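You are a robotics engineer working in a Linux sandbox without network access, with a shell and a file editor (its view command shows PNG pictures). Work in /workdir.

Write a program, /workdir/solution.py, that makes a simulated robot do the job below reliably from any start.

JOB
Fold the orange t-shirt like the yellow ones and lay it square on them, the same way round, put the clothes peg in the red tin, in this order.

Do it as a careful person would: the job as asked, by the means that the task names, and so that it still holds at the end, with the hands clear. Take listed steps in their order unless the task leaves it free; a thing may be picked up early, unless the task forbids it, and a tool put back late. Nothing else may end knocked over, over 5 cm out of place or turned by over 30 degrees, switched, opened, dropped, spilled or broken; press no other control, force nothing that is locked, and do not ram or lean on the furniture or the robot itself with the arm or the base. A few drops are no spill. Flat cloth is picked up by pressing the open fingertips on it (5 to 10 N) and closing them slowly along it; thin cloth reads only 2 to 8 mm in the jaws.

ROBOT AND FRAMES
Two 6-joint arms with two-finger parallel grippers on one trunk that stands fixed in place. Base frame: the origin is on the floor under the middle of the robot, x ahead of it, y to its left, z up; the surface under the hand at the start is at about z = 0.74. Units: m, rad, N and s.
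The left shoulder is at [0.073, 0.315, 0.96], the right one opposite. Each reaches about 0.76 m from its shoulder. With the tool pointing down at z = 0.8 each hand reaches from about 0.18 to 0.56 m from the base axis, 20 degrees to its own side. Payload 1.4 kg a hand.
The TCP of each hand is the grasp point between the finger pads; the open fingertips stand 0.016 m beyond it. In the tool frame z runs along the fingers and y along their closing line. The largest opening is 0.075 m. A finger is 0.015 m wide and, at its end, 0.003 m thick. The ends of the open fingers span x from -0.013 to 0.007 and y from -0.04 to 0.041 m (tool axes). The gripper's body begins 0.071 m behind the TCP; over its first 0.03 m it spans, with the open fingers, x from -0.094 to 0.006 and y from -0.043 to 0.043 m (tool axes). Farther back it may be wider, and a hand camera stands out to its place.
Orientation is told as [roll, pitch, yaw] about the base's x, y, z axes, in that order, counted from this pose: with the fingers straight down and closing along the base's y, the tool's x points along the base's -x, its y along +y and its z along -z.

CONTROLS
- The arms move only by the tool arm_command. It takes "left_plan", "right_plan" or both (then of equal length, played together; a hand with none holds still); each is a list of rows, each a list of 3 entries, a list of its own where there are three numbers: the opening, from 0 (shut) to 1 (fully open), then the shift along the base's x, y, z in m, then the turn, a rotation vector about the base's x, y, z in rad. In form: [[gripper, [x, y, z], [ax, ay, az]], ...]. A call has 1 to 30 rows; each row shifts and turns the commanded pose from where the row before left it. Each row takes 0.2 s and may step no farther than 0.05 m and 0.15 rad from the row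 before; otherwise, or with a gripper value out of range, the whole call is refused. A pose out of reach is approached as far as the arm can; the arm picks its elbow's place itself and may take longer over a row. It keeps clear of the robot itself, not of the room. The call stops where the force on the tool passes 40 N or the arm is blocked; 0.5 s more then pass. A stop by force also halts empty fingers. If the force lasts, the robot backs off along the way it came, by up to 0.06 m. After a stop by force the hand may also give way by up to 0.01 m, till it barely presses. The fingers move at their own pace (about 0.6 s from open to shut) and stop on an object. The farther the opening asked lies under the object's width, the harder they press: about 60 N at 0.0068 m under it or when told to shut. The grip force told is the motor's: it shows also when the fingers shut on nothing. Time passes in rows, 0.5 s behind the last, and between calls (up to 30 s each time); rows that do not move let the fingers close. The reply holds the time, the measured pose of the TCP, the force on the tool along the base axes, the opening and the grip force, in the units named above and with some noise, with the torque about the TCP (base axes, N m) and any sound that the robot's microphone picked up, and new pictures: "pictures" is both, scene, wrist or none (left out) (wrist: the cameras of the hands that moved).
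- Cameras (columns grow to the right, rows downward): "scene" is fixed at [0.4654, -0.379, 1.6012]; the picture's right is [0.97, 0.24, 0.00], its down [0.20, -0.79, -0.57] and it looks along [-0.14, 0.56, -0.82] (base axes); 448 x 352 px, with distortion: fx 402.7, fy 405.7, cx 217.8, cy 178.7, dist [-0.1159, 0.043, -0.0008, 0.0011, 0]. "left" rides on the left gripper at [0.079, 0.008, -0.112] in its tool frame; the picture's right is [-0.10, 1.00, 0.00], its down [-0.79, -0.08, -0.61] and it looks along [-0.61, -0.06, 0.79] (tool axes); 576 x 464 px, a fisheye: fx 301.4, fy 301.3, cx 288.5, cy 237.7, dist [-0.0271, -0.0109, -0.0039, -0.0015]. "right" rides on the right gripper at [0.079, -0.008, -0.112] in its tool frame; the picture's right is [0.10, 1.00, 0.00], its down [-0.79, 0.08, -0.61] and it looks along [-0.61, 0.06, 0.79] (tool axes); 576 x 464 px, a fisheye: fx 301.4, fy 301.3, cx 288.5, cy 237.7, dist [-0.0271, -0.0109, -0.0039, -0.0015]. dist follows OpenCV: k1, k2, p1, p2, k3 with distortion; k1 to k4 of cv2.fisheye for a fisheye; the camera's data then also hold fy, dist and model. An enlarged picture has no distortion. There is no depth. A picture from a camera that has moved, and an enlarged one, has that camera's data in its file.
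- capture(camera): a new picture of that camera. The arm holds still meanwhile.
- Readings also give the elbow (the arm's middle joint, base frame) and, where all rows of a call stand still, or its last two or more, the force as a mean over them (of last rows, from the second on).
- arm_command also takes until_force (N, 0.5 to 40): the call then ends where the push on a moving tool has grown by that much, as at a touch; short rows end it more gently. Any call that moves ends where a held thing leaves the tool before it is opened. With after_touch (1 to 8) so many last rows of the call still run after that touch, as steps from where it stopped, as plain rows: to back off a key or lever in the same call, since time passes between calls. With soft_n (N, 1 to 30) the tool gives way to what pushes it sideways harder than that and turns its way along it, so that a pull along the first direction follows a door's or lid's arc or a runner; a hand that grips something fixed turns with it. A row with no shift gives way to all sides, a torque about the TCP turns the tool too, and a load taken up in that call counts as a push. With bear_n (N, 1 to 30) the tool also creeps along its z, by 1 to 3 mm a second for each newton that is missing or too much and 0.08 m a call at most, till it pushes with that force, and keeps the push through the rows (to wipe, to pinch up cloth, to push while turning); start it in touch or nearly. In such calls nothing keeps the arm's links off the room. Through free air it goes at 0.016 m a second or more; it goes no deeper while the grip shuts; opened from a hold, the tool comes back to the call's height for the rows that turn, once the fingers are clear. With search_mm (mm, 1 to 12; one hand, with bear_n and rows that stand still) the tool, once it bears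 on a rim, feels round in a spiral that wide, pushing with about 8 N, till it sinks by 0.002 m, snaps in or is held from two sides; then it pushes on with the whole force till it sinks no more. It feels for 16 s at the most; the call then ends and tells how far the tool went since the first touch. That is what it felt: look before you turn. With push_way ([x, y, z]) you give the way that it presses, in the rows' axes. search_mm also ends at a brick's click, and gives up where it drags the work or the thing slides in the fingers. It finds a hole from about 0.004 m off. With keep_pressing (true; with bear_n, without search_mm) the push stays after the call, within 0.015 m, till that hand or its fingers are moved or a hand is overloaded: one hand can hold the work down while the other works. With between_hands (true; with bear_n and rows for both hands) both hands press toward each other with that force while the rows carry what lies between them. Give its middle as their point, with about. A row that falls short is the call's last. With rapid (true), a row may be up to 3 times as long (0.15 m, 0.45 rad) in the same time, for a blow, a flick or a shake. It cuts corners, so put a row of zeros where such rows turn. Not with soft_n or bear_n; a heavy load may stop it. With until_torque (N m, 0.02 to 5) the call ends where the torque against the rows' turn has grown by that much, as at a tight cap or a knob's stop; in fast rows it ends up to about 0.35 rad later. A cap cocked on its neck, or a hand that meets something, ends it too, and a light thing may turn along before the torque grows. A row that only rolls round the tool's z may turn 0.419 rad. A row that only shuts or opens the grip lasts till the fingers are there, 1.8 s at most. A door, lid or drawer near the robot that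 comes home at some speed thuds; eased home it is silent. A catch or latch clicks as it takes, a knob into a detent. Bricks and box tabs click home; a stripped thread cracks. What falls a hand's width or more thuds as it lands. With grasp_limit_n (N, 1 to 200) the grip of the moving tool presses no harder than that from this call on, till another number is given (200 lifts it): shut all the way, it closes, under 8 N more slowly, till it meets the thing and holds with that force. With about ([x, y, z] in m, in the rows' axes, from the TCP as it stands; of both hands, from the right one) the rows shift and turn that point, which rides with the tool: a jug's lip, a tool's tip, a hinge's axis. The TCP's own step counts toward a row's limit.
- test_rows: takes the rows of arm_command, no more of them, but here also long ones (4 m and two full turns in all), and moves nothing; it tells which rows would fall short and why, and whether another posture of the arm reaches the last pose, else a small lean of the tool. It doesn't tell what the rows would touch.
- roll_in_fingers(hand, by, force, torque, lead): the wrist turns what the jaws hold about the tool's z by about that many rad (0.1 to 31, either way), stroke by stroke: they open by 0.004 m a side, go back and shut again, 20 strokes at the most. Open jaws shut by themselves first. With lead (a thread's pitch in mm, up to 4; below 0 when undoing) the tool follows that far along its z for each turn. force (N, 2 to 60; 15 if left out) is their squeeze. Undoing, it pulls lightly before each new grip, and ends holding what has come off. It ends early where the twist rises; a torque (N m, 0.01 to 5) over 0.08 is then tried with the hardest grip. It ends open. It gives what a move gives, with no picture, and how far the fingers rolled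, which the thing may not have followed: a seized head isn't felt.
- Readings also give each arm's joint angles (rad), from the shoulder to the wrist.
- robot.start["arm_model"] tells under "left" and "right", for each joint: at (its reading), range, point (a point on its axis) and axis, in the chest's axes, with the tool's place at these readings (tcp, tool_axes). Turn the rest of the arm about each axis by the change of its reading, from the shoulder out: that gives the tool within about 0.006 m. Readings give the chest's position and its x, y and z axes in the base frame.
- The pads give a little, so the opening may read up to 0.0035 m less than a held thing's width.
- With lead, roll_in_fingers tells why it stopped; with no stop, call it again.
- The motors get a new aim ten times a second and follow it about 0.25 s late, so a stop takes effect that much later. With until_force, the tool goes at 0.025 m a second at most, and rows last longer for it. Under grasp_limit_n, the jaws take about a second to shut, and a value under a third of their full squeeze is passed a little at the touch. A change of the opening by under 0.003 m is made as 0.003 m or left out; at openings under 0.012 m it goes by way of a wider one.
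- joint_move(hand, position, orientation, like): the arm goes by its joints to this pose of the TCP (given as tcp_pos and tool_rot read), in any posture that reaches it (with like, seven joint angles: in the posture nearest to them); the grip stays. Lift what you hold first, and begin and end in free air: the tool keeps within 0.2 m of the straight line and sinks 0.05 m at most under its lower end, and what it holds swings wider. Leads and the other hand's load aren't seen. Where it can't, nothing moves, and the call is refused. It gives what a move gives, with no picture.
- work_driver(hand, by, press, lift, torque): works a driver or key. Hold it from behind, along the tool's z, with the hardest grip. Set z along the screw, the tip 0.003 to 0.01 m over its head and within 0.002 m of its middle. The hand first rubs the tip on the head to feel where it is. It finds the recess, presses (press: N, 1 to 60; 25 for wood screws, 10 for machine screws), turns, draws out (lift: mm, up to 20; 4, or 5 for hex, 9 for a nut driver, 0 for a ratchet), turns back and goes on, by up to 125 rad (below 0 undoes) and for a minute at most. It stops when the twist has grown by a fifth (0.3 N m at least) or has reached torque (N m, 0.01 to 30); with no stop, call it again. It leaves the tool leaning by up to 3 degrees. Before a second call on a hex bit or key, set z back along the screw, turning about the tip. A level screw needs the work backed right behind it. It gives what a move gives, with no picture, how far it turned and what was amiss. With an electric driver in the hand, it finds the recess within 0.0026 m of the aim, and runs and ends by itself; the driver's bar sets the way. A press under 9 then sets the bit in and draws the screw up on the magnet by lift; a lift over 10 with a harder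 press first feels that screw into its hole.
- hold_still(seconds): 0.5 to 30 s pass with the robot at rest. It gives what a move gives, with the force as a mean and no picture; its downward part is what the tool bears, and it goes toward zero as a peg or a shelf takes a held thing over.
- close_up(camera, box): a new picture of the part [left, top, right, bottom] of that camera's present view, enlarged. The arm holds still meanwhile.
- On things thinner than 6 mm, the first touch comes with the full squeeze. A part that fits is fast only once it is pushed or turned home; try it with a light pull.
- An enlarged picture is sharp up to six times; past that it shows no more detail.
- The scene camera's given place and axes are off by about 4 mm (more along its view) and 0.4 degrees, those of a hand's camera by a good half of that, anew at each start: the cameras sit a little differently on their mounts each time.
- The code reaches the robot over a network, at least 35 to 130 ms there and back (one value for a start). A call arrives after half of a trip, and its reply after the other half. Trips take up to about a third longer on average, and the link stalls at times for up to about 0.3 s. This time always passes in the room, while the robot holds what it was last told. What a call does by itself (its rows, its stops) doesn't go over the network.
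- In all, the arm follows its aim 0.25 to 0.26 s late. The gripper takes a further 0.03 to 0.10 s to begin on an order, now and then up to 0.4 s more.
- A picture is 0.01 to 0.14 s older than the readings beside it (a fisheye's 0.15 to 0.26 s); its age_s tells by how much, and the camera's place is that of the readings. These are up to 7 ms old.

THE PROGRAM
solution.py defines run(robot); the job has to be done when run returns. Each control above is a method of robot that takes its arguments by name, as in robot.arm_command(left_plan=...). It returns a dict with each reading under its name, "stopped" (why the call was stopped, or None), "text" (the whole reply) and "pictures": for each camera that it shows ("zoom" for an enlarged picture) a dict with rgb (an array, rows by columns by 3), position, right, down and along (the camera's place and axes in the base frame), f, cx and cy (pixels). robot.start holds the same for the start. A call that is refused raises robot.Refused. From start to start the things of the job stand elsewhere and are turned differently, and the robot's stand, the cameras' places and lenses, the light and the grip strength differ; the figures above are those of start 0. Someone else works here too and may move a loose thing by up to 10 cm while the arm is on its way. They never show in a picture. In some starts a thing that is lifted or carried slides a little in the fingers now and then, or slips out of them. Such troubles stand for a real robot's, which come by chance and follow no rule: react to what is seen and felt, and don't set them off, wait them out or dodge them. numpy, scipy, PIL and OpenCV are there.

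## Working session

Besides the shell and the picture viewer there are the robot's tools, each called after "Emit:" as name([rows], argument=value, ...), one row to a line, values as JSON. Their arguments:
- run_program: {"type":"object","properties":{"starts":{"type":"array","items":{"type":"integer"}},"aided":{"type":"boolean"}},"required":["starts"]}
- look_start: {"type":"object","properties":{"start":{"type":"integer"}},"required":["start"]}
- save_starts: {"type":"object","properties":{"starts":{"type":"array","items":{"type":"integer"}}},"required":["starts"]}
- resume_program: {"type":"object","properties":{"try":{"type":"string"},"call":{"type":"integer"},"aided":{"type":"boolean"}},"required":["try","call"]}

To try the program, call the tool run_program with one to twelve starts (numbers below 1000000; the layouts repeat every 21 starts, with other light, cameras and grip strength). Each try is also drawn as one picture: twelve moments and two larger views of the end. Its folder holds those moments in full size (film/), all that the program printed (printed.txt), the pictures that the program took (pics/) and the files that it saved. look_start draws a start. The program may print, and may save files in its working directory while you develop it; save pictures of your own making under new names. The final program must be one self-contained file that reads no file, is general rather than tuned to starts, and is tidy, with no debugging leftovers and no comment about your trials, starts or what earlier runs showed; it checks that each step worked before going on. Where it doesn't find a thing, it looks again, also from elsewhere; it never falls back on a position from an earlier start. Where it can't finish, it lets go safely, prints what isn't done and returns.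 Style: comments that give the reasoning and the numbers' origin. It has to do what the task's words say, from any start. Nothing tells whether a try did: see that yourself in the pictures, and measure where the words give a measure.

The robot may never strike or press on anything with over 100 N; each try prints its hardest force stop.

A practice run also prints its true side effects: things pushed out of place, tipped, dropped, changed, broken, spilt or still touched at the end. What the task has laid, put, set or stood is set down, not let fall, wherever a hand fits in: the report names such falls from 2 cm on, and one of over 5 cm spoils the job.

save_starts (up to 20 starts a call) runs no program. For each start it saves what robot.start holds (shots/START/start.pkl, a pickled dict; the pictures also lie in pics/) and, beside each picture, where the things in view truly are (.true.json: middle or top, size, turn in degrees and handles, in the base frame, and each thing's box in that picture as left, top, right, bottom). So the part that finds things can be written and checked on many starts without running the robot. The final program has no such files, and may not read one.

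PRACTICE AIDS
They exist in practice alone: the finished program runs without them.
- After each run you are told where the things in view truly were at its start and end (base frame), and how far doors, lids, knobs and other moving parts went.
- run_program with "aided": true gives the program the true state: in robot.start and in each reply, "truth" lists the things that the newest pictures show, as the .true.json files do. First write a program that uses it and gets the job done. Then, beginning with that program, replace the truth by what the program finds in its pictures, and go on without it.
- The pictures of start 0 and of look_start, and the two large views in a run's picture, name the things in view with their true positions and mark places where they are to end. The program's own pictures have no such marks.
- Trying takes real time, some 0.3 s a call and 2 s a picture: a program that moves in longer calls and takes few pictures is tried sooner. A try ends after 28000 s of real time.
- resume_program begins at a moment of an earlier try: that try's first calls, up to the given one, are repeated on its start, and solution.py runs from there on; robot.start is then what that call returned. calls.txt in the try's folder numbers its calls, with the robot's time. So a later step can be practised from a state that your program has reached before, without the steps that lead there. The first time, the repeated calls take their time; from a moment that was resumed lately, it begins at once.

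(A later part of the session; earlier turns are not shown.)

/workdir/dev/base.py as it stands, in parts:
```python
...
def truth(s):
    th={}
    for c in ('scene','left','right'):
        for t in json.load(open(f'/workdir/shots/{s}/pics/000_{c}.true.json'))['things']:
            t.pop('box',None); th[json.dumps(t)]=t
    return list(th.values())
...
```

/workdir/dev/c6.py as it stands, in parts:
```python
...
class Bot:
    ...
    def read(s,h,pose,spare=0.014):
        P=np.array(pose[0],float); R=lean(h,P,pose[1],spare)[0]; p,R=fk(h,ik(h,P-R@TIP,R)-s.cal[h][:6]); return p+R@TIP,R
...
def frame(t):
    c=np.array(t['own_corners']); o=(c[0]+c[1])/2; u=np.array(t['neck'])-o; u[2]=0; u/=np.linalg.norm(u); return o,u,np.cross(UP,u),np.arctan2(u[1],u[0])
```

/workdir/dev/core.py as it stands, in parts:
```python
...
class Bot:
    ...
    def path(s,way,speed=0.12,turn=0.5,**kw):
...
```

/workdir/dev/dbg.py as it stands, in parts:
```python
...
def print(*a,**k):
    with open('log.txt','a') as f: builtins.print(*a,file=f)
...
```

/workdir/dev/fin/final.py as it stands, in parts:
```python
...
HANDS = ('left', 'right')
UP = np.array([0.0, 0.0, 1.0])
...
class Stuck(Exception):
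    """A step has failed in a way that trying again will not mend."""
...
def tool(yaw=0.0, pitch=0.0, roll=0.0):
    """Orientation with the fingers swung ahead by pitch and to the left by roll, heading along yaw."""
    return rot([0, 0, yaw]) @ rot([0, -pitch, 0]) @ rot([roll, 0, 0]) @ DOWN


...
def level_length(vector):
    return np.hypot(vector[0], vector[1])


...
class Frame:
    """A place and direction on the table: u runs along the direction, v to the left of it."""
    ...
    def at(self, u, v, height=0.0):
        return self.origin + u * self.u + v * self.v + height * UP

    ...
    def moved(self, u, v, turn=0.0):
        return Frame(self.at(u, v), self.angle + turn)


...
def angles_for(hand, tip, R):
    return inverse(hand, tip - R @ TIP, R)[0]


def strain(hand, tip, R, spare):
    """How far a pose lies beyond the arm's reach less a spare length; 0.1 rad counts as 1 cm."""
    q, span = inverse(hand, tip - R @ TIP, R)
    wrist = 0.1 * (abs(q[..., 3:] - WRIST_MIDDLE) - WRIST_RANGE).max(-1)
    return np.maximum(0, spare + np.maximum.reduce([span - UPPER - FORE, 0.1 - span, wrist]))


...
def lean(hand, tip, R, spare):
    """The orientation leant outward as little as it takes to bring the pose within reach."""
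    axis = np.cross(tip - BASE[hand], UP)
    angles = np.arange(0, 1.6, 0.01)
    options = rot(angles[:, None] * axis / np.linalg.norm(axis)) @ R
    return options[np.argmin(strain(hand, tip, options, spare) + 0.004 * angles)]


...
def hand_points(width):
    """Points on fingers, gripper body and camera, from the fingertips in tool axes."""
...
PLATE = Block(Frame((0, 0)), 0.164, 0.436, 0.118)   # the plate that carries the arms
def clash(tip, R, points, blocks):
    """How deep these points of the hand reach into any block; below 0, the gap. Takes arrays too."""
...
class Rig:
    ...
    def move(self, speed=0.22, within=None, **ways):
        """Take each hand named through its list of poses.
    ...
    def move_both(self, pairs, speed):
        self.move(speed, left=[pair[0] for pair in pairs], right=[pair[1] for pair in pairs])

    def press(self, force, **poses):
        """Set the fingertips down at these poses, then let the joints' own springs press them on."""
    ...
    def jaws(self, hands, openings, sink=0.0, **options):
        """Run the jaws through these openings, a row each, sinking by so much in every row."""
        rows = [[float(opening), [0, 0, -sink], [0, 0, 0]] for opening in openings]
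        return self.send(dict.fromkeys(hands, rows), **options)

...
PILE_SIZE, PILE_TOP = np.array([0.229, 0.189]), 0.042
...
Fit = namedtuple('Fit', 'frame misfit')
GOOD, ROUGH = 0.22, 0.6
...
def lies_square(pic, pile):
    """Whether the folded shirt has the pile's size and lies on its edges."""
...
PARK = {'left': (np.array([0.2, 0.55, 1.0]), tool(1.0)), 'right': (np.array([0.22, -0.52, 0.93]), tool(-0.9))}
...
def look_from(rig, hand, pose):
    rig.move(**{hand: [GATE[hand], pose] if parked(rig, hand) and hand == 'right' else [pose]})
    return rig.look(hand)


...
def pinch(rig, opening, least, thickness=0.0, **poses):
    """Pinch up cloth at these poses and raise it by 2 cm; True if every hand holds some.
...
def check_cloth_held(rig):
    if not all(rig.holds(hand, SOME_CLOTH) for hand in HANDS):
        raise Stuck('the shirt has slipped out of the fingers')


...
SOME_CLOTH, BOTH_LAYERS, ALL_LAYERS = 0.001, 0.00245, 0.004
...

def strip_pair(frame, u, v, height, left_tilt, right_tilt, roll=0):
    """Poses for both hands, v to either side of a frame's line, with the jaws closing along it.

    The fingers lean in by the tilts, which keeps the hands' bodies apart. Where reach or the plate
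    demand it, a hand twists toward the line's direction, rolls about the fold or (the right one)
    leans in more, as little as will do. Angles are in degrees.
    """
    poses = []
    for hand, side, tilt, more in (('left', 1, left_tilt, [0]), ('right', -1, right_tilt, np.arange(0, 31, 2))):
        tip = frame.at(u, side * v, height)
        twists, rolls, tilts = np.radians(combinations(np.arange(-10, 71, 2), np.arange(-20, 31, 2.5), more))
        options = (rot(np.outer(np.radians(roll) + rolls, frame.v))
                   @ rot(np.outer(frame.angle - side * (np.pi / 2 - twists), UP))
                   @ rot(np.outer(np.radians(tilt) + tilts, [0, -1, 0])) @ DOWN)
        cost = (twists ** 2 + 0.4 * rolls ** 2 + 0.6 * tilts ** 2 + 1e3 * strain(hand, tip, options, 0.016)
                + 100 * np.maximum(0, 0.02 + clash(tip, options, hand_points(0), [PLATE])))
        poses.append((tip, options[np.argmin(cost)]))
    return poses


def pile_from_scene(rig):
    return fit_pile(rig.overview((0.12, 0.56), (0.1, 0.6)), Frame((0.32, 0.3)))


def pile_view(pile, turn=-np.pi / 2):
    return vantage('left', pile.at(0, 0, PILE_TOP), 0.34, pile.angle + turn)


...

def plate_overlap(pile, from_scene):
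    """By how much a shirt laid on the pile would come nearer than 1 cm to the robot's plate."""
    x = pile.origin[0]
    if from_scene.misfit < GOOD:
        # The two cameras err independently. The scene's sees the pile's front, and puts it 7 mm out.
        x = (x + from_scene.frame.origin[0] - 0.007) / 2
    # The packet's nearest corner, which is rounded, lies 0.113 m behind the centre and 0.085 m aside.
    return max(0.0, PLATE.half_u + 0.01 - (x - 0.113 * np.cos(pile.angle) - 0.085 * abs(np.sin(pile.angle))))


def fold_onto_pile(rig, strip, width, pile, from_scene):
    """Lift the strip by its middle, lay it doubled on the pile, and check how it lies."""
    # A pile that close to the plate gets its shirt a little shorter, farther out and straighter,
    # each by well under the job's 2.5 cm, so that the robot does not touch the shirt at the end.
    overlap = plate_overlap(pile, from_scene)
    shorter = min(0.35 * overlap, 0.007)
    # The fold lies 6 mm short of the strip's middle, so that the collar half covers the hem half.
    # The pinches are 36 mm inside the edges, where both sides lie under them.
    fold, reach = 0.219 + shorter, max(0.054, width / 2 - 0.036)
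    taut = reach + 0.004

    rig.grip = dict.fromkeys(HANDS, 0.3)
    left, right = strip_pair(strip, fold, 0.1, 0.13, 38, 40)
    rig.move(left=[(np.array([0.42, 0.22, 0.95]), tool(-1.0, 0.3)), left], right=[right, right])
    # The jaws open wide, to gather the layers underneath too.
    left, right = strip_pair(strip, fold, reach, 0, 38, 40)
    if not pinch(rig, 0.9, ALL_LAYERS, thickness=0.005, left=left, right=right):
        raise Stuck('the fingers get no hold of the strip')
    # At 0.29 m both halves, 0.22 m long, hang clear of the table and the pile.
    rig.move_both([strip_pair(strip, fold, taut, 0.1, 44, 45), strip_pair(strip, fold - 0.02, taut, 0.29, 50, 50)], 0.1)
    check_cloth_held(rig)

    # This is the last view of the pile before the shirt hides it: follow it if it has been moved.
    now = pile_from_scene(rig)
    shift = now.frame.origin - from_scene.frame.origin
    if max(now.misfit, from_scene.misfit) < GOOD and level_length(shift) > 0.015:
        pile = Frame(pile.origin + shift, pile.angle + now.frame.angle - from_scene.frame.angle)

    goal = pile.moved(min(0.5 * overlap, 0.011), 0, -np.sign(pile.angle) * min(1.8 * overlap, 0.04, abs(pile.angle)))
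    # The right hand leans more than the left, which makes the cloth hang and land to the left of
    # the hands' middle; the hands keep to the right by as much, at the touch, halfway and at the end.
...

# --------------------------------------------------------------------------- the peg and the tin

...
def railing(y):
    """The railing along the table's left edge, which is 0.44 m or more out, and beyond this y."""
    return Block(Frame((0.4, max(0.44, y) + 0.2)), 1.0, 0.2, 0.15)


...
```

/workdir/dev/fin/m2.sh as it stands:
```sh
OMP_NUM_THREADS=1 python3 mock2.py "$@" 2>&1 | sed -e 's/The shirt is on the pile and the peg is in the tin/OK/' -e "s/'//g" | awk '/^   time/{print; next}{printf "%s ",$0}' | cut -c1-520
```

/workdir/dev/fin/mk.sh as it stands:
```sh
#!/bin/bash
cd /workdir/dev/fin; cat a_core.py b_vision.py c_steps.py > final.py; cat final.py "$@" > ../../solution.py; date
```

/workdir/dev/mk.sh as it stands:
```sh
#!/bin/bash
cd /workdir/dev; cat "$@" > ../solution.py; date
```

```bash
cd /workdir/dev/fin; python3 - <<'E'
s=open('c_steps.py').read()
a=s.index('def plate_overlap'); b=s.index('# --------------------------------------------------------------------------- the peg and the tin')
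s=s[:a]+'''def plate_overlap(pile, from_scene):
    """By how much a shirt laid on the pile would come nearer than 1 cm to the robot's plate."""
    x = pile.origin[0]
    if from_scene.misfit < GOOD:
        # The two cameras err independently. The scene's sees the pile's front, and puts it 7 mm out.
        x = (x + from_scene.frame.origin[0] - 0.007) / 2
    # The packet's nearest corner, which is rounded, lies 0.113 m behind the centre and 0.085 m aside.
    nearest = x - 0.113 * np.cos(pile.angle) - 0.085 * abs(np.sin(pile.angle))
    return max(0.0, PLATE.half_u + 0.01 - nearest)


def lift_strip(rig, strip, fold, reach):
    """Pinch the strip at fold from its hem, reach to either side, and lift it until it hangs double."""
    rig.grip = dict.fromkeys(HANDS, 0.3)
    left, right = strip_pair(strip, fold, 0.1, 0.13, 38, 40)
    rig.move(left=[(np.array([0.42, 0.22, 0.95]), tool(-1.0, 0.3)), left], right=[right, right])
    # The jaws open wide, to gather the layers underneath too.
    left, right = strip_pair(strip, fold, reach, 0, 38, 40)
    if not pinch(rig, 0.9, ALL_LAYERS, thickness=0.005, left=left, right=right):
        raise Stuck('the fingers get no hold of the strip')
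    # At 0.29 m both halves, 0.22 m long, hang clear of the table and the pile.
    rig.move_both([strip_pair(strip, fold, reach + TAUT, 0.1, 44, 45),
                   strip_pair(strip, fold - 0.02, reach + TAUT, 0.29, 50, 50)], 0.1)
    check_cloth_held(rig)


def lay_strip(rig, goal, last, reach):
    """Set the hanging ends on the goal's collar edge, lay the fold back to u = last, and let go."""
    def above(frame, u, height, left_tilt, roll=0, wider=0.0):
        return strip_pair(frame, u, reach + TAUT + wider, PILE_TOP + height, left_tilt, 52, roll)

    # The right hand leans more than the left, which makes the cloth hang and land to the left of
    # the hands' middle; the hands keep to the right by as much, at the touch, halfway and at the end.
    touch, halfway, end = goal.moved(0, -0.015), goal.moved(0, -0.01, -0.015), goal.moved(0, -0.004, -0.035)
    rig.move_both([above(touch, 0.14, 0.25, 50), above(touch, 0.14, 0.225, 50)], 0.15)
    check_cloth_held(rig)
    # From the touch the hands come back and down on a slack curve, which does not drag the ends.
    # The left one straightens up on the way, to keep off the railing.
    rig.move_both([above(touch, 0.13, 0.2, 50), above(touch, 0.08, 0.175, 50), above(halfway, 0, 0.11, 45),
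                   above(end, last + 0.02, 0.065, 28, 5), above(end, last, 0.04, 15, 5)], 0.08)
    rig.jaws(HANDS, [0.3, 0.4])
    rig.move_both([above(end, last - 0.005, 0.08, 15, 5, 0.01), above(end, last + 0.01, 0.16, 15, 5, 0.03)], 0.1)


def smooth_fold(rig, packet, u):
    """Pat down the fold's corners, which stand 1 cm too high where the jaws have gathered them."""
    rig.grip['left'] = 1.0
    R = tool(packet.angle, -0.3)    # the fingers point back, so that the camera clears the plate
    for v in (0.04, -0.04):
        rig.move(0.15, left=[(packet.at(u, v, PILE_TOP + height), R) for height in (0.09, 0.03)])
        rig.press(3.0, left=(packet.at(u, v, PILE_TOP + 0.012), R))
        rig.move(0.1, left=[(packet.at(u, v, PILE_TOP + 0.08), R)])


def fold_onto_pile(rig, strip, width, pile, from_scene):
    """Lift the strip by its middle, lay it doubled on the pile, and check how it lies."""
    # A pile that close to the plate gets its shirt a little shorter, farther out and straighter,
    # each by well under the job's 2.5 cm, so that the robot does not touch the shirt at the end.
    overlap = plate_overlap(pile, from_scene)
    shorter, farther = min(0.35 * overlap, 0.007), min(0.5 * overlap, 0.011)
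    straighter = -np.sign(pile.angle) * min(1.8 * overlap, 0.04, abs(pile.angle))
    # The fold lies 6 mm short of the strip's middle, so that the collar half covers the hem half.
    # The pinches are 36 mm inside the edges, where both sides lie under them.
    reach = max(0.054, width / 2 - 0.036)
    lift_strip(rig, strip, 0.219 + shorter, reach)

    # This is the last view of the pile before the shirt hides it: follow it if it has been moved.
    now = pile_from_scene(rig)
    shift = now.frame.origin - from_scene.frame.origin
    if max(now.misfit, from_scene.misfit) < GOOD and level_length(shift) > 0.015:
        pile = Frame(pile.origin + shift, pile.angle + now.frame.angle - from_scene.frame.angle)

    # The hands stop 38 mm short of the near edge: the ridge in the jaws unrolls that far. Patting
    # spreads the fold by a further 5 mm, and by less if it is done farther in.
    goal = pile.moved(0.003 + farther, 0, straighter)
    lay_strip(rig, goal, -0.076 + shorter, reach)
    rig.move(left=[(goal.at(-0.06, 0.05, 0.2), tool(goal.angle - 0.8, -0.1))] * 2,
             right=[(np.array([0.34, -0.1, 0.95]), tool(0.8)), PARK['right']])
    smooth_fold(rig, goal, -0.085 + 3 * shorter)

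    for turn in (-np.pi / 2, 0):
        if lies_square(look_from(rig, 'left', pile_view(pile, turn)), pile):
            return pile
    raise Stuck('the folded shirt does not lie square on the pile')


'''+s[b:]
s=s.replace('''def strip_pair(frame''','''TAUT = 0.004    # by this each hand moves out from its pinch, so that the fold stays straight


def strip_pair(frame''')
open('c_steps.py','w').write(s)
E
./mk.sh w1.py; cat > t14.py <<'E'
import sys; sys.path.insert(0,'..')
from base import truth
from final import *
for s in range(21):
    y=max([t for t in truth(s) if 'yellow' in t['name']],key=lambda t:t['centre'][2]); P=Frame(y['centre'],np.radians(y['yaw']+90))
    ov=plate_overlap(P,Fit(None,9)); sh=min(0.35*ov,0.007); G=P.moved(0.003+min(0.5*ov,0.011),0); R=tool(P.angle,-0.3); o=[]
    for v in (0.04,-0.04):
        tip=G.at(-0.085+3*sh,v,PILE_TOP+0.005); R2=lean('left',tip,R,0.014)
        o+=[round(float(max(strain('left',tip+h*UP,R,0.014) for h in (0,0.09)))*1e3),round(float(clash(tip,R2,hand_points(0.075),[PLATE]))*1e3),np.degrees(angles_for('left',tip,R)).round().astype(int).tolist()]
    print(s,P.origin[:2],round(ov*1e3),o)
E
python3 t14.py; bash m2.sh 0,3,5,7,14,16,17,20 2>&1 | tail -12
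```

```text
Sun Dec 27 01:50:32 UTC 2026
0 [0.304 0.364] 0 [0, -36, [23, 68, -115, -59, 4, 12], 0, -50, [6, 69, -117, -59, -1, -4]]
1 [0.341 0.342] 0 [0, -71, [14, 61, -104, -62, 9, 29], 0, -61, [0, 66, -112, -60, 5, 15]]
2 [0.284 0.352] 4 [0, -34, [21, 70, -118, -58, 6, 19], 0, -35, [3, 72, -122, -57, 1, 2]]
3 [0.292 0.279] 9 [0, -36, [5, 71, -120, -58, -2, -5], 0, -52, [-12, 68, -115, -58, -7, -22]]
4 [0.336 0.309] 0 [0, -61, [10, 64, -110, -61, 2, 7], 0, -63, [-6, 64, -110, -61, -2, -8]]
5 [0.286 0.307] 8 [0, -43, [10, 70, -119, -58, 4, 14], 0, -36, [-8, 71, -121, -58, -1, -3]]
6 [0.305 0.282] 0 [0, -39, [5, 71, -120, -58, -1, -3], 0, -50, [-12, 68, -116, -58, -6, -19]]
7 [0.356 0.293] 0 [0, -71, [6, 62, -106, -63, 0, 0], 0, -71, [-8, 60, -103, -64, -4, -14]]
8 [0.347 0.293] 0 [0, -71, [6, 62, -107, -63, 2, 8], 0, -71, [-9, 63, -107, -63, -2, -7]]
9 [0.304 0.319] 0 [0, -39, [14, 70, -118, -58, 2, 6], 0, -49, [-4, 69, -118, -58, -3, -11]]
10 [0.291 0.293] 4 [0, -42, [7, 70, -119, -58, 4, 12], 0, -34, [-11, 71, -120, -58, -2, -5]]
11 [0.314 0.307] 0 [0, -58, [10, 67, -115, -59, 4, 12], 0, -54, [-7, 68, -116, -59, -1, -4]]
12 [0.285 0.295] 3 [0, -33, [8, 72, -122, -57, 2, 7], 0, -35, [-10, 71, -121, -57, -3, -11]]
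13 [0.364 0.279] 0 [0, -71, [4, 61, -104, -64, 0, -1], 0, -71, [-11, 59, -101, -65, -5, -15]]
14 [0.278 0.315] 23 [0, -40, [14, 69, -118, -59, 1, 3], 0, -55, [-3, 68, -116, -59, -4, -14]]
15 [0.298 0.367] 0 [0, -38, [24, 68, -116, -59, 6, 20], 0, -42, [6, 70, -119, -58, 1, 3]]
16 [0.28  0.427] 10 [0, -40, [34, 64, -109, -60, 9, 31], 0, -40, [20, 69, -117, -58, 5, 17]]
17 [0.34  0.304] 0 [0, -71, [8, 63, -107, -62, 5, 18], 0, -61, [-8, 65, -111, -61, 1, 3]]
18 [0.293 0.322] 2 [0, -33, [15, 71, -120, -58, 3, 8], 0, -41, [-4, 70, -120, -58, -3, -9]]
19 [0.336 0.322] 0 [0, -64, [12, 63, -108, -62, 5, 15], 0, -61, [-4, 65, -111, -61, 0, 0]]
20 [0.29  0.401] 12 [0, -38, [30, 64, -110, -61, 5, 18], 0, -55, [14, 67, -113, -60, 1, 2]]
0 : TIGHT pinch:834 {arms: 14}; TIGHT pinch:835 {arms: 14}; TIGHT pinch:839 {arms: 15}; TIGHT lift_strip:1071 {arms: 18}; TIGHT lay_strip:1091 {left: 17}; OK.    time 160 calls 108
3 : TIGHT pinch:835 {left: 13}; TIGHT pinch:837 {left: 12}; TIGHT pinch:839 {left: 12}; TIGHT pinch:834 {arms: 14}; TIGHT pinch:835 {arms: 14}; TIGHT pinch:839 {arms: 15}; TIGHT lift_strip:1071 {arms: 17}; TIGHT lay_strip:1088 {left: 19}; TIGHT lay_strip:1090 {left: 19}; TIGHT lay_strip:1091 {left: 15}; OK.    time 160 calls 108
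5 : TIGHT pinch:835 {left: 19}; TIGHT pinch:837 {left: 19}; TIGHT pinch:839 {left: 19}; TIGHT pinch:834 {arms: 14}; TIGHT pinch:835 {arms: 14}; TIGHT pinch:839 {arms: 15}; TIGHT lift_strip:1071 {arms: 17}; TIGHT lay_strip:1088 {right: 15}; TIGHT lay_strip:1090 {right: 15}; TIGHT lay_strip:1091 {right: 10}; OK.    time 161 calls 108
7 : TIGHT pinch:834 {arms: 14}; TIGHT pinch:835 {arms: 14}; TIGHT pinch:839 {arms: 15}; TIGHT lift_strip:1071 {arms: 18}; OK.    time 161 calls 108
14 : TIGHT pinch:837 {left: 19}; TIGHT pinch:839 {left: 19}; TIGHT pinch:834 {arms: 14}; TIGHT pinch:835 {arms: 14}; TIGHT pinch:839 {arms: 15}; TIGHT lift_strip:1071 {arms: 17}; TIGHT lay_strip:1088 {left: 13, right: 13}; TIGHT lay_strip:1090 {left: 13, right: 13}; TIGHT lay_strip:1091 {left: 9}; OK.    time 160 calls 108
16 : TIGHT pinch:834 {arms: 14}; TIGHT pinch:835 {arms: 14}; TIGHT pinch:839 {arms: 15}; TIGHT lift_strip:1071 {arms: 17}; TIGHT lay_strip:1088 {right: 12}; TIGHT lay_strip:1090 {right: 12}; TIGHT lay_strip:1091 {right: 11}; OK.    time 160 calls 108
17 : TIGHT pinch:834 {arms: 14}; TIGHT pinch:835 {arms: 14}; TIGHT pinch:839 {arms: 15}; TIGHT lift_strip:1071 {arms: 17}; TIGHT lay_strip:1088 {right: 18}; TIGHT lay_strip:1090 {right: 18}; OK.    time 162 calls 108
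20 : TIGHT pinch:834 {arms: 14}; TIGHT pinch:835 {arms: 14}; TIGHT pinch:839 {arms: 15}; TIGHT lift_strip:1071 {arms: 17}; OK.    time 161 calls 108
```

Emit:
run_program(starts=[329,335,331,318,320,322,332,328,317,330,316,324], aided=true)

```text
start 329: the program ran to its end; ended at 209 s after 113 calls; force stops 0; side effects: none; picture: runs/031_start329/film.png
truly, at the start (base frame, m): orange t-shirt middle [0.44, -0.134, 0.742], its own corners (two of the hem, then the upper outer ends) [[0.183, -0.01, 0.742], [0.241, -0.338, 0.742], [0.597, -0.362, 0.743], [0.509, 0.134, 0.743]], the middle of its top edge [0.64, -0.099, 0.742], 100% lying open; clothes peg middle [0.482, 0.249, 0.747], turned -134.0 degrees; folded yellow t-shirt middle [0.278, 0.315, 0.771], turned -79.0 degrees; folded yellow t-shirt middle [0.292, 0.315, 0.75], turned -81.0 degrees
truly, at the end (base frame, m): orange t-shirt middle [0.29, 0.314, 0.794], its own corners (two of the hem, then the upper outer ends) [[0.381, 0.344, 0.791], [0.385, 0.311, 0.793], [0.333, 0.311, 0.792], [0.345, 0.278, 0.807]], the middle of its top edge [0.395, 0.336, 0.783], 27% lying open; clothes peg middle [0.69, 0.341, 0.751], turned -91.0 degrees; peg tin top [0.688, 0.339, 0.744], turned -56.0 degrees; gable with a hole middle [0.245, -0.535, 0.777], turned 0.0 degrees; porch post middle [0.24, -0.475, 0.764], turned -90.0 degrees; porch post middle [0.32, -0.475, 0.764], turned -90.0 degrees; long plain log middle [0.245, -0.595, 0.75], turned 0.0 degrees; long green log middle [0.245, -0.645, 0.75], turned 0.0 degrees; plain gable middle [0.425, -0.535, 0.777], turned 0.0 degrees; long plain log middle [0.245, -0.695, 0.75], turned 0.0 degrees; chimney middle [0.42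, -0.475, 0.759], turned -90.0 degrees; long green log middle [0.425, -0.595, 0.75], turned 0.0 degrees; long plain log middle [0.245, -0.745, 0.75], turned 0.0 degrees; long plain log middle [0.425, -0.645, 0.75], turned 0.0 degrees; long plain log middle [0.425, -0.695, 0.75], turned 0.0 degrees; folded yellow t-shirt middle [0.278, 0.315, 0.771], turned -79.0 degrees
The shirt is on the pile and the peg is in the tin.

start 335: the program ran to its end; ended at 224 s after 114 calls; force stops 0; side effects: none; picture: runs/031_start335/film.png
truly, at the start (base frame, m): orange t-shirt middle [0.44, -0.065, 0.742], its own corners (two of the hem, then the upper outer ends) [[0.18, 0.052, 0.742], [0.246, -0.274, 0.742], [0.603, -0.289, 0.743], [0.502, 0.205, 0.743]], the middle of its top edge [0.639, -0.024, 0.742], 100% lying open; clothes peg middle [0.495, 0.338, 0.747], turned -110.0 degrees; peg tin top [0.62, 0.365, 0.744], turned -119.0 degrees; folded yellow t-shirt middle [0.29, 0.401, 0.771], turned -78.0 degrees; folded yellow t-shirt middle [0.304, 0.402, 0.75], turned -81.0 degrees; red tin middle [0.62, 0.365, 0.76], turned -119.0 degrees
truly, at the end (base frame, m): orange t-shirt middle [0.294, 0.401, 0.797], its own corners (two of the hem, then the upper outer ends) [[0.371, 0.441, 0.791], [0.393, 0.383, 0.789], [0.324, 0.427, 0.802], [0.36, 0.361, 0.818]], the middle of its top edge [0.405, 0.401, 0.783], 28% lying open; clothes peg middle [0.638, 0.357, 0.752], turned -95.0 degrees; peg tin top [0.62, 0.365, 0.744], turned -119.0 degrees; gable with a hole middle [0.245, -0.535, 0.777], turned 0.0 degrees; porch post middle [0.24, -0.475, 0.764], turned -90.0 degrees; porch post middle [0.32, -0.475, 0.764], turned -90.0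 degrees; long plain log middle [0.245, -0.595, 0.75], turned 0.0 degrees; long green log middle [0.245, -0.645, 0.75], turned 0.0 degrees; plain gable middle [0.425, -0.535, 0.777], turned 0.0 degrees; chimney middle [0.42, -0.475, 0.759], turned -90.0 degrees; long plain log middle [0.245, -0.695, 0.75], turned 0.0 degrees; long green log middle [0.425, -0.595, 0.75], turned 0.0 degrees; long plain log middle [0.425, -0.645, 0.75], turned 0.0 degrees; folded yellow t-shirt middle [0.29, 0.401, 0.771], turned -78.0 degrees; long plain log middle [0.245, -0.745, 0.75], turned 0.0 degrees; long plain log middle [0.425, -0.695, 0.75], turned 0.0 degrees
The shirt is on the pile and the peg is in the tin.

start 331: the program ran to its end; ended at 204 s after 110 calls; force stops 0; side effects: none; picture: runs/031_start331/film.png
truly, at the start (base frame, m): orange t-shirt middle [0.456, -0.087, 0.742], its own corners (two of the hem, then the upper outer ends) [[0.193, 0.024, 0.742], [0.268, -0.301, 0.742], [0.624, -0.307, 0.743], [0.511, 0.185, 0.743]], the middle of its top edge [0.654, -0.041, 0.742], 100% lying open; clothes peg middle [0.477, 0.303, 0.747], turned -110.0 degrees; peg tin top [0.59, 0.252, 0.744], turned -64.0 degrees; folded yellow t-shirt middle [0.28, 0.427, 0.771], turned -88.0 degrees; folded yellow t-shirt middle [0.291, 0.42, 0.75], turned -91.0 degrees; porch post middle [0.32, -0.475, 0.764], turned -90.0 degrees; porch post middle [0.24, -0.475, 0.764], turned -90.0 degrees; chimney middle [0.42, -0.475, 0.759], turned -90.0 degrees
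truly, at the end (base frame, m): orange t-shirt middle [0.279, 0.428, 0.797], its own corners (two of the hem, then the upper outer ends) [[0.36, 0.448, 0.792], [0.379, 0.391, 0.79], [0.322, 0.432, 0.788], [0.342, 0.376, 0.811]], the middle of its top edge [0.393, 0.425, 0.782], 27% lying open; clothes peg middle [0.6, 0.239, 0.752], turned -90.0 degrees; peg tin top [0.59, 0.252, 0.744], turned -64.0 degrees; gable with a hole middle [0.245, -0.535, 0.777], turned 0.0 degrees; porch post middle [0.24, -0.475, 0.764], turned -90.0 degrees; long plain log middle [0.245, -0.595, 0.75], turned 0.0 degrees; porch post middle [0.32, -0.475, 0.764], turned -90.0 degrees; long green log middle [0.245, -0.645, 0.75], turned 0.0 degrees; long plain log middle [0.245, -0.695, 0.75], turned 0.0 degrees; plain gable middle [0.425, -0.535, 0.777], turned 0.0 degrees; chimney middle [0.42, -0.475, 0.759], turned -90.0 degrees; folded yellow t-shirt middle [0.28, 0.427, 0.771], turned -88.0 degrees; long green log middle [0.425, -0.595, 0.75], turned 0.0 degrees; long plain log middle [0.245, -0.745, 0.75], turned 0.0 degrees; folded yellow t-shirt middle [0.291, 0.42, 0.75], turned -91.0 degrees; long plain log middle [0.425, -0.645, 0.75], turned 0.0 degrees
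The shirt is on the pile and the peg is in the tin.

start 318: the program ran to its end; ended at 212 s after 111 calls; force stops 0; side effects: none; picture: runs/031_start318/film.png
truly, at the start (base frame, m): orange t-shirt middle [0.41, -0.187, 0.742], its own corners (two of the hem, then the upper outer ends) [[0.176, -0.024, 0.742], [0.181, -0.357, 0.742], [0.529, -0.437, 0.742], [0.521, 0.067, 0.743]], the middle of its top edge [0.613, -0.184, 0.742], 100% lying open; clothes peg middle [0.474, 0.278, 0.747], turned -90.0 degrees; peg tin top [0.592, 0.255, 0.744], turned -65.0 degrees; folded yellow t-shirt middle [0.292, 0.279, 0.771], turned -79.0 degrees; folded yellow t-shirt middle [0.305, 0.279, 0.75], turned -82.0 degrees
truly, at the end (base frame, m): orange t-shirt middle [0.297, 0.278, 0.795], its own corners (two of the hem, then the upper outer ends) [[0.385, 0.345, 0.789], [0.379, 0.232, 0.799], [0.364, 0.271, 0.79], [0.342, 0.254, 0.793]], the middle of its top edge [0.411, 0.305, 0.776], 30% lying open; clothes peg middle [0.597, 0.262, 0.751], turned -76.0 degrees; peg tin top [0.592, 0.255, 0.744], turned -65.0 degrees; porch post middle [0.24, -0.575, 0.764], turned -90.0 degrees; porch post middle [0.32, -0.575, 0.764], turned -90.0 degrees; gable with a hole middle [0.245, -0.635, 0.777], turned 0.0 degrees; long plain log middle [0.245, -0.695, 0.75], turned 0.0 degrees; chimney middle [0.42, -0.575, 0.759], turned -90.0 degrees; plain gable middle [0.425, -0.635, 0.777], turned 0.0 degrees; long green log middle [0.245, -0.745, 0.75], turned 0.0 degrees; long green log middle [0.425, -0.695, 0.75], turned 0.0 degrees; long plain log middle [0.245, -0.795, 0.75], turned 0.0 degrees; long plain log middle [0.425, -0.745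, 0.75], turned 0.0 degrees; long plain log middle [0.245, -0.845, 0.75], turned 0.0 degrees; folded yellow t-shirt middle [0.292, 0.279, 0.771], turned -79.0 degrees; long plain log middle [0.425, -0.795, 0.75], turned 0.0 degrees
The shirt is on the pile and the peg is in the tin.

start 320: the program ran to its end; ended at 214 s after 111 calls; force stops 0; side effects: none; picture: runs/031_start320/film.png
truly, at the start (base frame, m): orange t-shirt middle [0.446, -0.208, 0.742], its own corners (two of the hem, then the upper outer ends) [[0.185, -0.092, 0.742], [0.253, -0.418, 0.742], [0.61, -0.431, 0.743], [0.507, 0.063, 0.743]], the middle of its top edge [0.645, -0.166, 0.742], 100% lying open; clothes peg middle [0.502, 0.163, 0.747], turned -103.0 degrees; peg tin top [0.635, 0.218, 0.744], turned -68.0 degrees; folded yellow t-shirt middle [0.286, 0.307, 0.771], turned -95.0 degrees; folded yellow t-shirt middle [0.295, 0.294, 0.75], turned -98.0 degrees
truly, at the end (base frame, m): orange t-shirt middle [0.287, 0.303, 0.793], its own corners (two of the hem, then the upper outer ends) [[0.4, 0.35, 0.791], [0.386, 0.248, 0.792], [0.337, 0.292, 0.788], [0.327, 0.27, 0.796]], the middle of its top edge [0.397, 0.296, 0.793], 30% lying open; clothes peg middle [0.646, 0.221, 0.751], turned -78.0 degrees; peg tin top [0.635, 0.218, 0.744], turned -68.0 degrees; porch post middle [0.24, -0.575, 0.764], turned -90.0 degrees; porch post middle [0.32, -0.575, 0.764], turned -90.0 degrees; gable with a hole middle [0.245, -0.635, 0.777], turned 0.0 degrees; chimney middle [0.42, -0.575, 0.759], turned -90.0 degrees; long plain log middle [0.245, -0.695, 0.75], turned 0.0 degrees; plain gable middle [0.425, -0.635, 0.777], turned 0.0 degrees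; long green log middle [0.245, -0.745, 0.75], turned 0.0 degrees; long green log middle [0.425, -0.695, 0.75], turned 0.0 degrees; long plain log middle [0.245, -0.795, 0.75], turned 0.0 degrees; long plain log middle [0.425, -0.745, 0.75], turned 0.0 degrees; folded yellow t-shirt middle [0.286, 0.307, 0.771], turned -95.0 degrees; folded yellow t-shirt middle [0.295, 0.294, 0.75], turned -98.0 degrees; long plain log middle [0.245, -0.845, 0.75], turned 0.0 degrees
The shirt is on the pile and the peg is in the tin.

start 322: the program ran to its end; ended at 213 s after 111 calls; force stops 0; side effects: none; picture: runs/031_start322/film.png
truly, at the start (base frame, m): orange t-shirt middle [0.46, -0.157, 0.742], its own corners (two of the hem, then the upper outer ends) [[0.235, 0.017, 0.742], [0.223, -0.315, 0.742], [0.566, -0.413, 0.743], [0.583, 0.091, 0.742]], the middle of its top edge [0.663, -0.164, 0.742], 100% lying open; clothes peg middle [0.524, 0.334, 0.747], turned -87.0 degrees; peg tin top [0.736, 0.279, 0.744], turned -86.0 degrees; folded yellow t-shirt middle [0.356, 0.293, 0.771], turned -84.0 degrees; folded yellow t-shirt middle [0.369, 0.291, 0.75], turned -86.0 degrees
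truly, at the end (base frame, m): orange t-shirt middle [0.353, 0.293, 0.796], its own corners (two of the hem, then the upper outer ends) [[0.43, 0.345, 0.786], [0.452, 0.274, 0.79], [0.398, 0.31, 0.787], [0.407, 0.242, 0.807]], the middle of its top edge [0.465, 0.303, 0.783], 27% lying open; clothes peg middle [0.761, 0.274, 0.751], turned -75.0 degrees; peg tin top [0.736, 0.279, 0.744], turned -86.0 degrees; porch post middle [0.29, -0.525, 0.764], turned -90.0 degrees; gable with a hole middle [0.295, -0.585, 0.777], turned 0.0 degrees; porch post middle [0.37, -0.525, 0.764], turned -90.0 degrees; long plain log middle [0.295, -0.645, 0.75], turned 0.0 degrees; long green log middle [0.295, -0.695, 0.75], turned 0.0 degrees; chimney middle [0.47, -0.525, 0.759], turned -90.0 degrees; long plain log middle [0.295, -0.745, 0.75], turned 0.0 degrees; plain gable middle [0.475, -0.585, 0.777], turned 0.0 degrees; long plain log middle [0.295, -0.795, 0.75], turned 0.0 degrees; long plain log middle [0.475, -0.695, 0.75], turned 0.0 degrees; folded yellow t-shirt middle [0.356, 0.293, 0.771], turned -84.0 degrees; long plain log middle [0.475, -0.745, 0.75], turned 0.0 degrees; folded yellow t-shirt middle [0.369, 0.291, 0.75], turned -86.0 degrees
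The shirt is on the pile and the peg is in the tin.

start 332: the program ran to its end; ended at 218 s after 109 calls; force stops 0; side effects: none; picture: runs/031_start332/film.png
truly, at the start (base frame, m): orange t-shirt middle [0.501, -0.162, 0.742], its own corners (two of the hem, then the upper outer ends) [[0.261, -0.008, 0.742], [0.279, -0.34, 0.742], [0.629, -0.408, 0.743], [0.602, 0.096, 0.743]], the middle of its top edge [0.704, -0.151, 0.742], 100% lying open; clothes peg middle [0.557, 0.347, 0.747], turned -110.0 degrees; peg tin top [0.752, 0.306, 0.744], turned -78.0 degrees; folded yellow t-shirt middle [0.34, 0.304, 0.771], turned -101.0 degrees; folded yellow t-shirt middle [0.348, 0.291, 0.75], turned -104.0 degrees
truly, at the end (base frame, m): orange t-shirt middle [0.331, 0.303, 0.793], its own corners (two of the hem, then the upper outer ends) [[0.432, 0.326, 0.79], [0.416, 0.231, 0.788], [0.398, 0.278, 0.788], [0.363, 0.255, 0.795]], the middle of its top edge [0.447, 0.292, 0.783], 30% lying open; clothes peg middle [0.762, 0.307, 0.751], turned -89.0 degrees; peg tin top [0.752, 0.306, 0.744], turned -78.0 degrees; porch post middle [0.29, -0.525, 0.764], turned -90.0 degrees; gable with a hole middle [0.295, -0.585, 0.777], turned 0.0 degrees; porch post middle [0.37, -0.525, 0.764], turned -90.0 degrees; long plain log middle [0.295, -0.645, 0.75], turned 0.0 degrees; long green log middle [0.295, -0.695, 0.75], turned 0.0 degrees; long plain log middle [0.295, -0.745, 0.75], turned 0.0 degrees; chimney middle [0.47, -0.525, 0.759], turned -90.0 degrees; plain gable middle [0.475, -0.585, 0.777], turned 0.0 degrees; long plain log middle [0.295, -0.795, 0.75], turned 0.0 degrees; long plain log middle [0.475, -0.695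, 0.75], turned 0.0 degrees; folded yellow t-shirt middle [0.34, 0.304, 0.771], turned -101.0 degrees; long plain log middle [0.475, -0.745, 0.75], turned 0.0 degrees; folded yellow t-shirt middle [0.348, 0.291, 0.75], turned -104.0 degrees
The shirt is on the pile and the peg is in the tin.

start 328: the program ran to its end; ended at 211 s after 111 calls; force stops 0; side effects: none; picture: runs/031_start328/film.png
truly, at the start (base frame, m): orange t-shirt middle [0.562, -0.14, 0.742], its own corners (two of the hem, then the upper outer ends) [[0.348, 0.049, 0.742], [0.315, -0.283, 0.742], [0.652, -0.402, 0.743], [0.701, 0.1, 0.743]], the middle of its top edge [0.764, -0.159, 0.742], 100% lying open; clothes peg middle [0.548, 0.263, 0.747], turned -92.0 degrees; peg tin top [0.697, 0.346, 0.744], turned -128.0 degrees; folded yellow t-shirt middle [0.364, 0.279, 0.771], turned -85.0 degrees; folded yellow t-shirt middle [0.377, 0.275, 0.75], turned -88.0 degrees
truly, at the end (base frame, m): orange t-shirt middle [0.356, 0.265, 0.794], its own corners (two of the hem, then the upper outer ends) [[0.437, 0.289, 0.793], [0.446, 0.232, 0.79], [0.427, 0.267, 0.788], [0.405, 0.224, 0.804]], the middle of its top edge [0.474, 0.282, 0.784], 30% lying open; clothes peg middle [0.695, 0.346, 0.751], turned -78.0 degrees; peg tin top [0.697, 0.346, 0.744], turned -128.0 degrees; porch post middle [0.34, -0.525, 0.764], turned -90.0 degrees; gable with a hole middle [0.345, -0.585, 0.777], turned 0.0 degrees; long plain log middle [0.345, -0.645, 0.75], turned 0.0 degrees; porch post middle [0.42, -0.525, 0.764], turned -90.0 degrees; long green log middle [0.345, -0.695, 0.75], turned 0.0 degrees; long plain log middle [0.345, -0.745, 0.75], turned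 0.0 degrees; chimney middle [0.52, -0.525, 0.759], turned -90.0 degrees; plain gable middle [0.525, -0.585, 0.777], turned 0.0 degrees; long plain log middle [0.345, -0.795, 0.75], turned 0.0 degrees; long plain log middle [0.525, -0.695, 0.75], turned 0.0 degrees; folded yellow t-shirt middle [0.364, 0.279, 0.771], turned -85.0 degrees; long plain log middle [0.525, -0.745, 0.75], turned 0.0 degrees; folded yellow t-shirt middle [0.377, 0.275, 0.75], turned -88.0 degrees
The shirt is on the pile and the peg is in the tin.

start 317: the program ran to its end; ended at 218 s after 111 calls; force stops 0; side effects: none; picture: runs/031_start317/film.png
truly, at the start (base frame, m): orange t-shirt middle [0.44, -0.093, 0.742], its own corners (two of the hem, then the upper outer ends) [[0.171, 0.002, 0.742], [0.264, -0.318, 0.742], [0.621, -0.303, 0.743], [0.479, 0.181, 0.743]], the middle of its top edge [0.635, -0.036, 0.742], 100% lying open; clothes peg middle [0.53, 0.397, 0.747], turned 87.0 degrees; peg tin top [0.693, 0.199, 0.744], turned -83.0 degrees; folded yellow t-shirt middle [0.284, 0.352, 0.771], turned -89.0 degrees; folded yellow t-shirt middle [0.295, 0.344, 0.75], turned -92.0 degrees
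truly, at the end (base frame, m): orange t-shirt middle [0.285, 0.353, 0.795], its own corners (two of the hem, then the upper outer ends) [[0.393, 0.38, 0.788], [0.394, 0.304, 0.788], [0.319, 0.36, 0.793], [0.325, 0.299, 0.804]], the middle of its top edge [0.393, 0.349, 0.79], 26% lying open; clothes peg middle [0.71, 0.188, 0.751], turned 78.0 degrees; peg tin top [0.693, 0.199, 0.744], turned -83.0 degrees; porch post middle [0.24, -0.525, 0.764], turned -90.0 degrees; gable with a hole middle [0.245, -0.585, 0.777], turned 0.0 degrees; porch post middle [0.32, -0.525, 0.764], turned -90.0 degrees; long plain log middle [0.245, -0.645, 0.75], turned 0.0 degrees; long green log middle [0.245, -0.695, 0.75], turned 0.0 degrees; chimney middle [0.42, -0.525, 0.759], turned -90.0 degrees; plain gable middle [0.425, -0.585, 0.777], turned 0.0 degrees; long plain log middle [0.245, -0.745, 0.75], turned 0.0 degrees; long green log middle [0.425, -0.645, 0.75], turned 0.0 degrees; folded yellow t-shirt middle [0.284, 0.352, 0.771], turned -89.0 degrees; long plain log middle [0.425, -0.695, 0.75], turned 0.0 degrees; folded yellow t-shirt middle [0.295, 0.344, 0.75], turned -92.0 degrees; long plain log middle [0.245, -0.795, 0.75], turned 0.0 degrees
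The shirt is on the pile and the peg is in the tin.

start 330: the program ran to its end; ended at 231 s after 121 calls; force stops 0; side effects: none; picture: runs/031_start330/film.png
truly, at the start (base frame, m): orange t-shirt middle [0.427, -0.113, 0.742], its own corners (two of the hem, then the upper outer ends) [[0.206, 0.067, 0.742], [0.186, -0.265, 0.742], [0.526, -0.372, 0.743], [0.557, 0.131, 0.743]], the middle of its top edge [0.63, -0.126, 0.742], 100% lying open; clothes peg middle [0.546, 0.249, 0.747], turned -119.0 degrees; peg tin top [0.69, 0.288, 0.744], turned -114.0 degrees; folded yellow t-shirt middle [0.298, 0.367, 0.771], turned -87.0 degrees; folded yellow t-shirt middle [0.31, 0.361, 0.75], turned -90.0 degrees; red tin middle [0.69, 0.288, 0.76], turned -114.0 degrees
truly, at the end (base frame, m): orange t-shirt middle [0.292, 0.374, 0.795], its own corners (two of the hem, then the upper outer ends) [[0.377, 0.398, 0.792], [0.387, 0.345, 0.794], [0.335, 0.386, 0.804], [0.353, 0.344, 0.805]], the middle of its top edge [0.399, 0.384, 0.783], 29% lying open; clothes peg middle [0.707, 0.272, 0.751], turned -112.0 degrees; peg tin top [0.69, 0.288, 0.744], turned -114.0 degrees; porch post middle [0.24, -0.525, 0.764], turned -90.0 degrees; gable with a hole middle [0.245, -0.585, 0.777], turned 0.0 degrees; porch post middle [0.32, -0.525, 0.764], turned -90.0 degrees; long plain log middle [0.245, -0.645, 0.75], turned 0.0 degrees; long green log middle [0.245, -0.695, 0.75], turned 0.0 degrees; chimney middle [0.42, -0.525, 0.759], turned -90.0 degrees; plain gable middle [0.425, -0.585, 0.777], turned 0.0 degrees; long plain log middle [0.245, -0.745, 0.75], turned 0.0 degrees; long green log middle [0.425, -0.645, 0.75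], turned 0.0 degrees; folded yellow t-shirt middle [0.298, 0.367, 0.771], turned -87.0 degrees; long plain log middle [0.425, -0.695, 0.75], turned 0.0 degrees; folded yellow t-shirt middle [0.31, 0.361, 0.75], turned -90.0 degrees; long plain log middle [0.245, -0.795, 0.75], turned 0.0 degrees
The shirt is on the pile and the peg is in the tin.

start 316: the program ran to its end; ended at 219 s after 111 calls; force stops 0; side effects: none; picture: runs/031_start316/film.png
truly, at the start (base frame, m): orange t-shirt middle [0.497, -0.113, 0.742], its own corners (two of the hem, then the upper outer ends) [[0.288, 0.081, 0.742], [0.247, -0.249, 0.742], [0.579, -0.377, 0.743], [0.642, 0.123, 0.743]], the middle of its top edge [0.698, -0.138, 0.742], 100% lying open; clothes peg middle [0.537, 0.368, 0.747], turned -89.0 degrees; peg tin top [0.653, 0.319, 0.744], turned -67.0 degrees; folded yellow t-shirt middle [0.341, 0.342, 0.771], turned -106.0 degrees; folded yellow t-shirt middle [0.348, 0.332, 0.75], turned -109.0 degrees
truly, at the end (base frame, m): orange t-shirt middle [0.341, 0.34, 0.794], its own corners (two of the hem, then the upper outer ends) [[0.435, 0.342, 0.792], [0.408, 0.283, 0.791], [0.405, 0.372, 0.793], [0.382, 0.28, 0.807]], the middle of its top edge [0.454, 0.311, 0.782], 28% lying open; clothes peg middle [0.653, 0.312, 0.751], turned -83.0 degrees; peg tin top [0.653, 0.319, 0.744], turned -67.0 degrees; porch post middle [0.29, -0.525, 0.764], turned -90.0 degrees; gable with a hole middle [0.295, -0.585, 0.777], turned 0.0 degrees; porch post middle [0.37, -0.525, 0.764], turned -90.0 degrees; long plain log middle [0.295, -0.645, 0.75], turned 0.0 degrees; long green log middle [0.295, -0.695, 0.75], turned 0.0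 degrees; chimney middle [0.47, -0.525, 0.759], turned -90.0 degrees; long plain log middle [0.295, -0.745, 0.75], turned 0.0 degrees; plain gable middle [0.475, -0.585, 0.777], turned 0.0 degrees; long green log middle [0.475, -0.645, 0.75], turned 0.0 degrees; long plain log middle [0.295, -0.795, 0.75], turned 0.0 degrees; folded yellow t-shirt middle [0.341, 0.342, 0.771], turned -106.0 degrees; long plain log middle [0.475, -0.695, 0.75], turned 0.0 degrees; folded yellow t-shirt middle [0.348, 0.332, 0.75], turned -109.0 degrees
The shirt is on the pile and the peg is in the tin.

start 324: the program ran to its end; ended at 217 s after 122 calls; force stops 0; side effects: none; picture: runs/031_start324/film.png
truly, at the start (base frame, m): orange t-shirt middle [0.428, -0.172, 0.742], its own corners (two of the hem, then the upper outer ends) [[0.189, -0.017, 0.742], [0.205, -0.349, 0.742], [0.554, -0.418, 0.743], [0.53, 0.086, 0.743]], the middle of its top edge [0.631, -0.162, 0.742], 100% lying open; clothes peg middle [0.514, 0.224, 0.747], turned -95.0 degrees; peg tin top [0.643, 0.215, 0.744], turned -57.0 degrees; folded yellow t-shirt middle [0.304, 0.319, 0.771], turned -83.0 degrees; folded yellow t-shirt middle [0.317, 0.317, 0.75], turned -86.0 degrees
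truly, at the end (base frame, m): orange t-shirt middle [0.298, 0.316, 0.793], its own corners (two of the hem, then the upper outer ends) [[0.395, 0.383, 0.787], [0.402, 0.247, 0.794], [0.367, 0.287, 0.791], [0.347, 0.295, 0.793]], the middle of its top edge [0.41, 0.349, 0.783], 32% lying open; clothes peg middle [0.655, 0.218, 0.751], turned -83.0 degrees; peg tin top [0.643, 0.215, 0.744], turned -57.0 degrees; porch post middle [0.24, -0.525, 0.764], turned -90.0 degrees; gable with a hole middle [0.245, -0.585, 0.777], turned 0.0 degrees; porch post middle [0.32, -0.525, 0.764], turned -90.0 degrees; long plain log middle [0.245, -0.645, 0.75], turned 0.0 degrees; long green log middle [0.245, -0.695, 0.75], turned 0.0 degrees; chimney middle [0.42, -0.525, 0.759], turned -90.0 degrees; plain gable middle [0.425, -0.585, 0.777], turned 0.0 degrees; long plain log middle [0.245, -0.745, 0.75], turned 0.0 degrees; long green log middle [0.425, -0.645, 0.75], turned 0.0 degrees; long plain log middle [0.245, -0.795, 0.75], turned 0.0 degrees; long plain log middle [0.425, -0.695, 0.75], turned 0.0 degrees; folded yellow t-shirt middle [0.304, 0.319, 0.771], turned -83.0 degrees; long plain log middle [0.425, -0.745, 0.75], turned 0.0 degrees
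The shirt is on the pile and the peg is in the tin.
```

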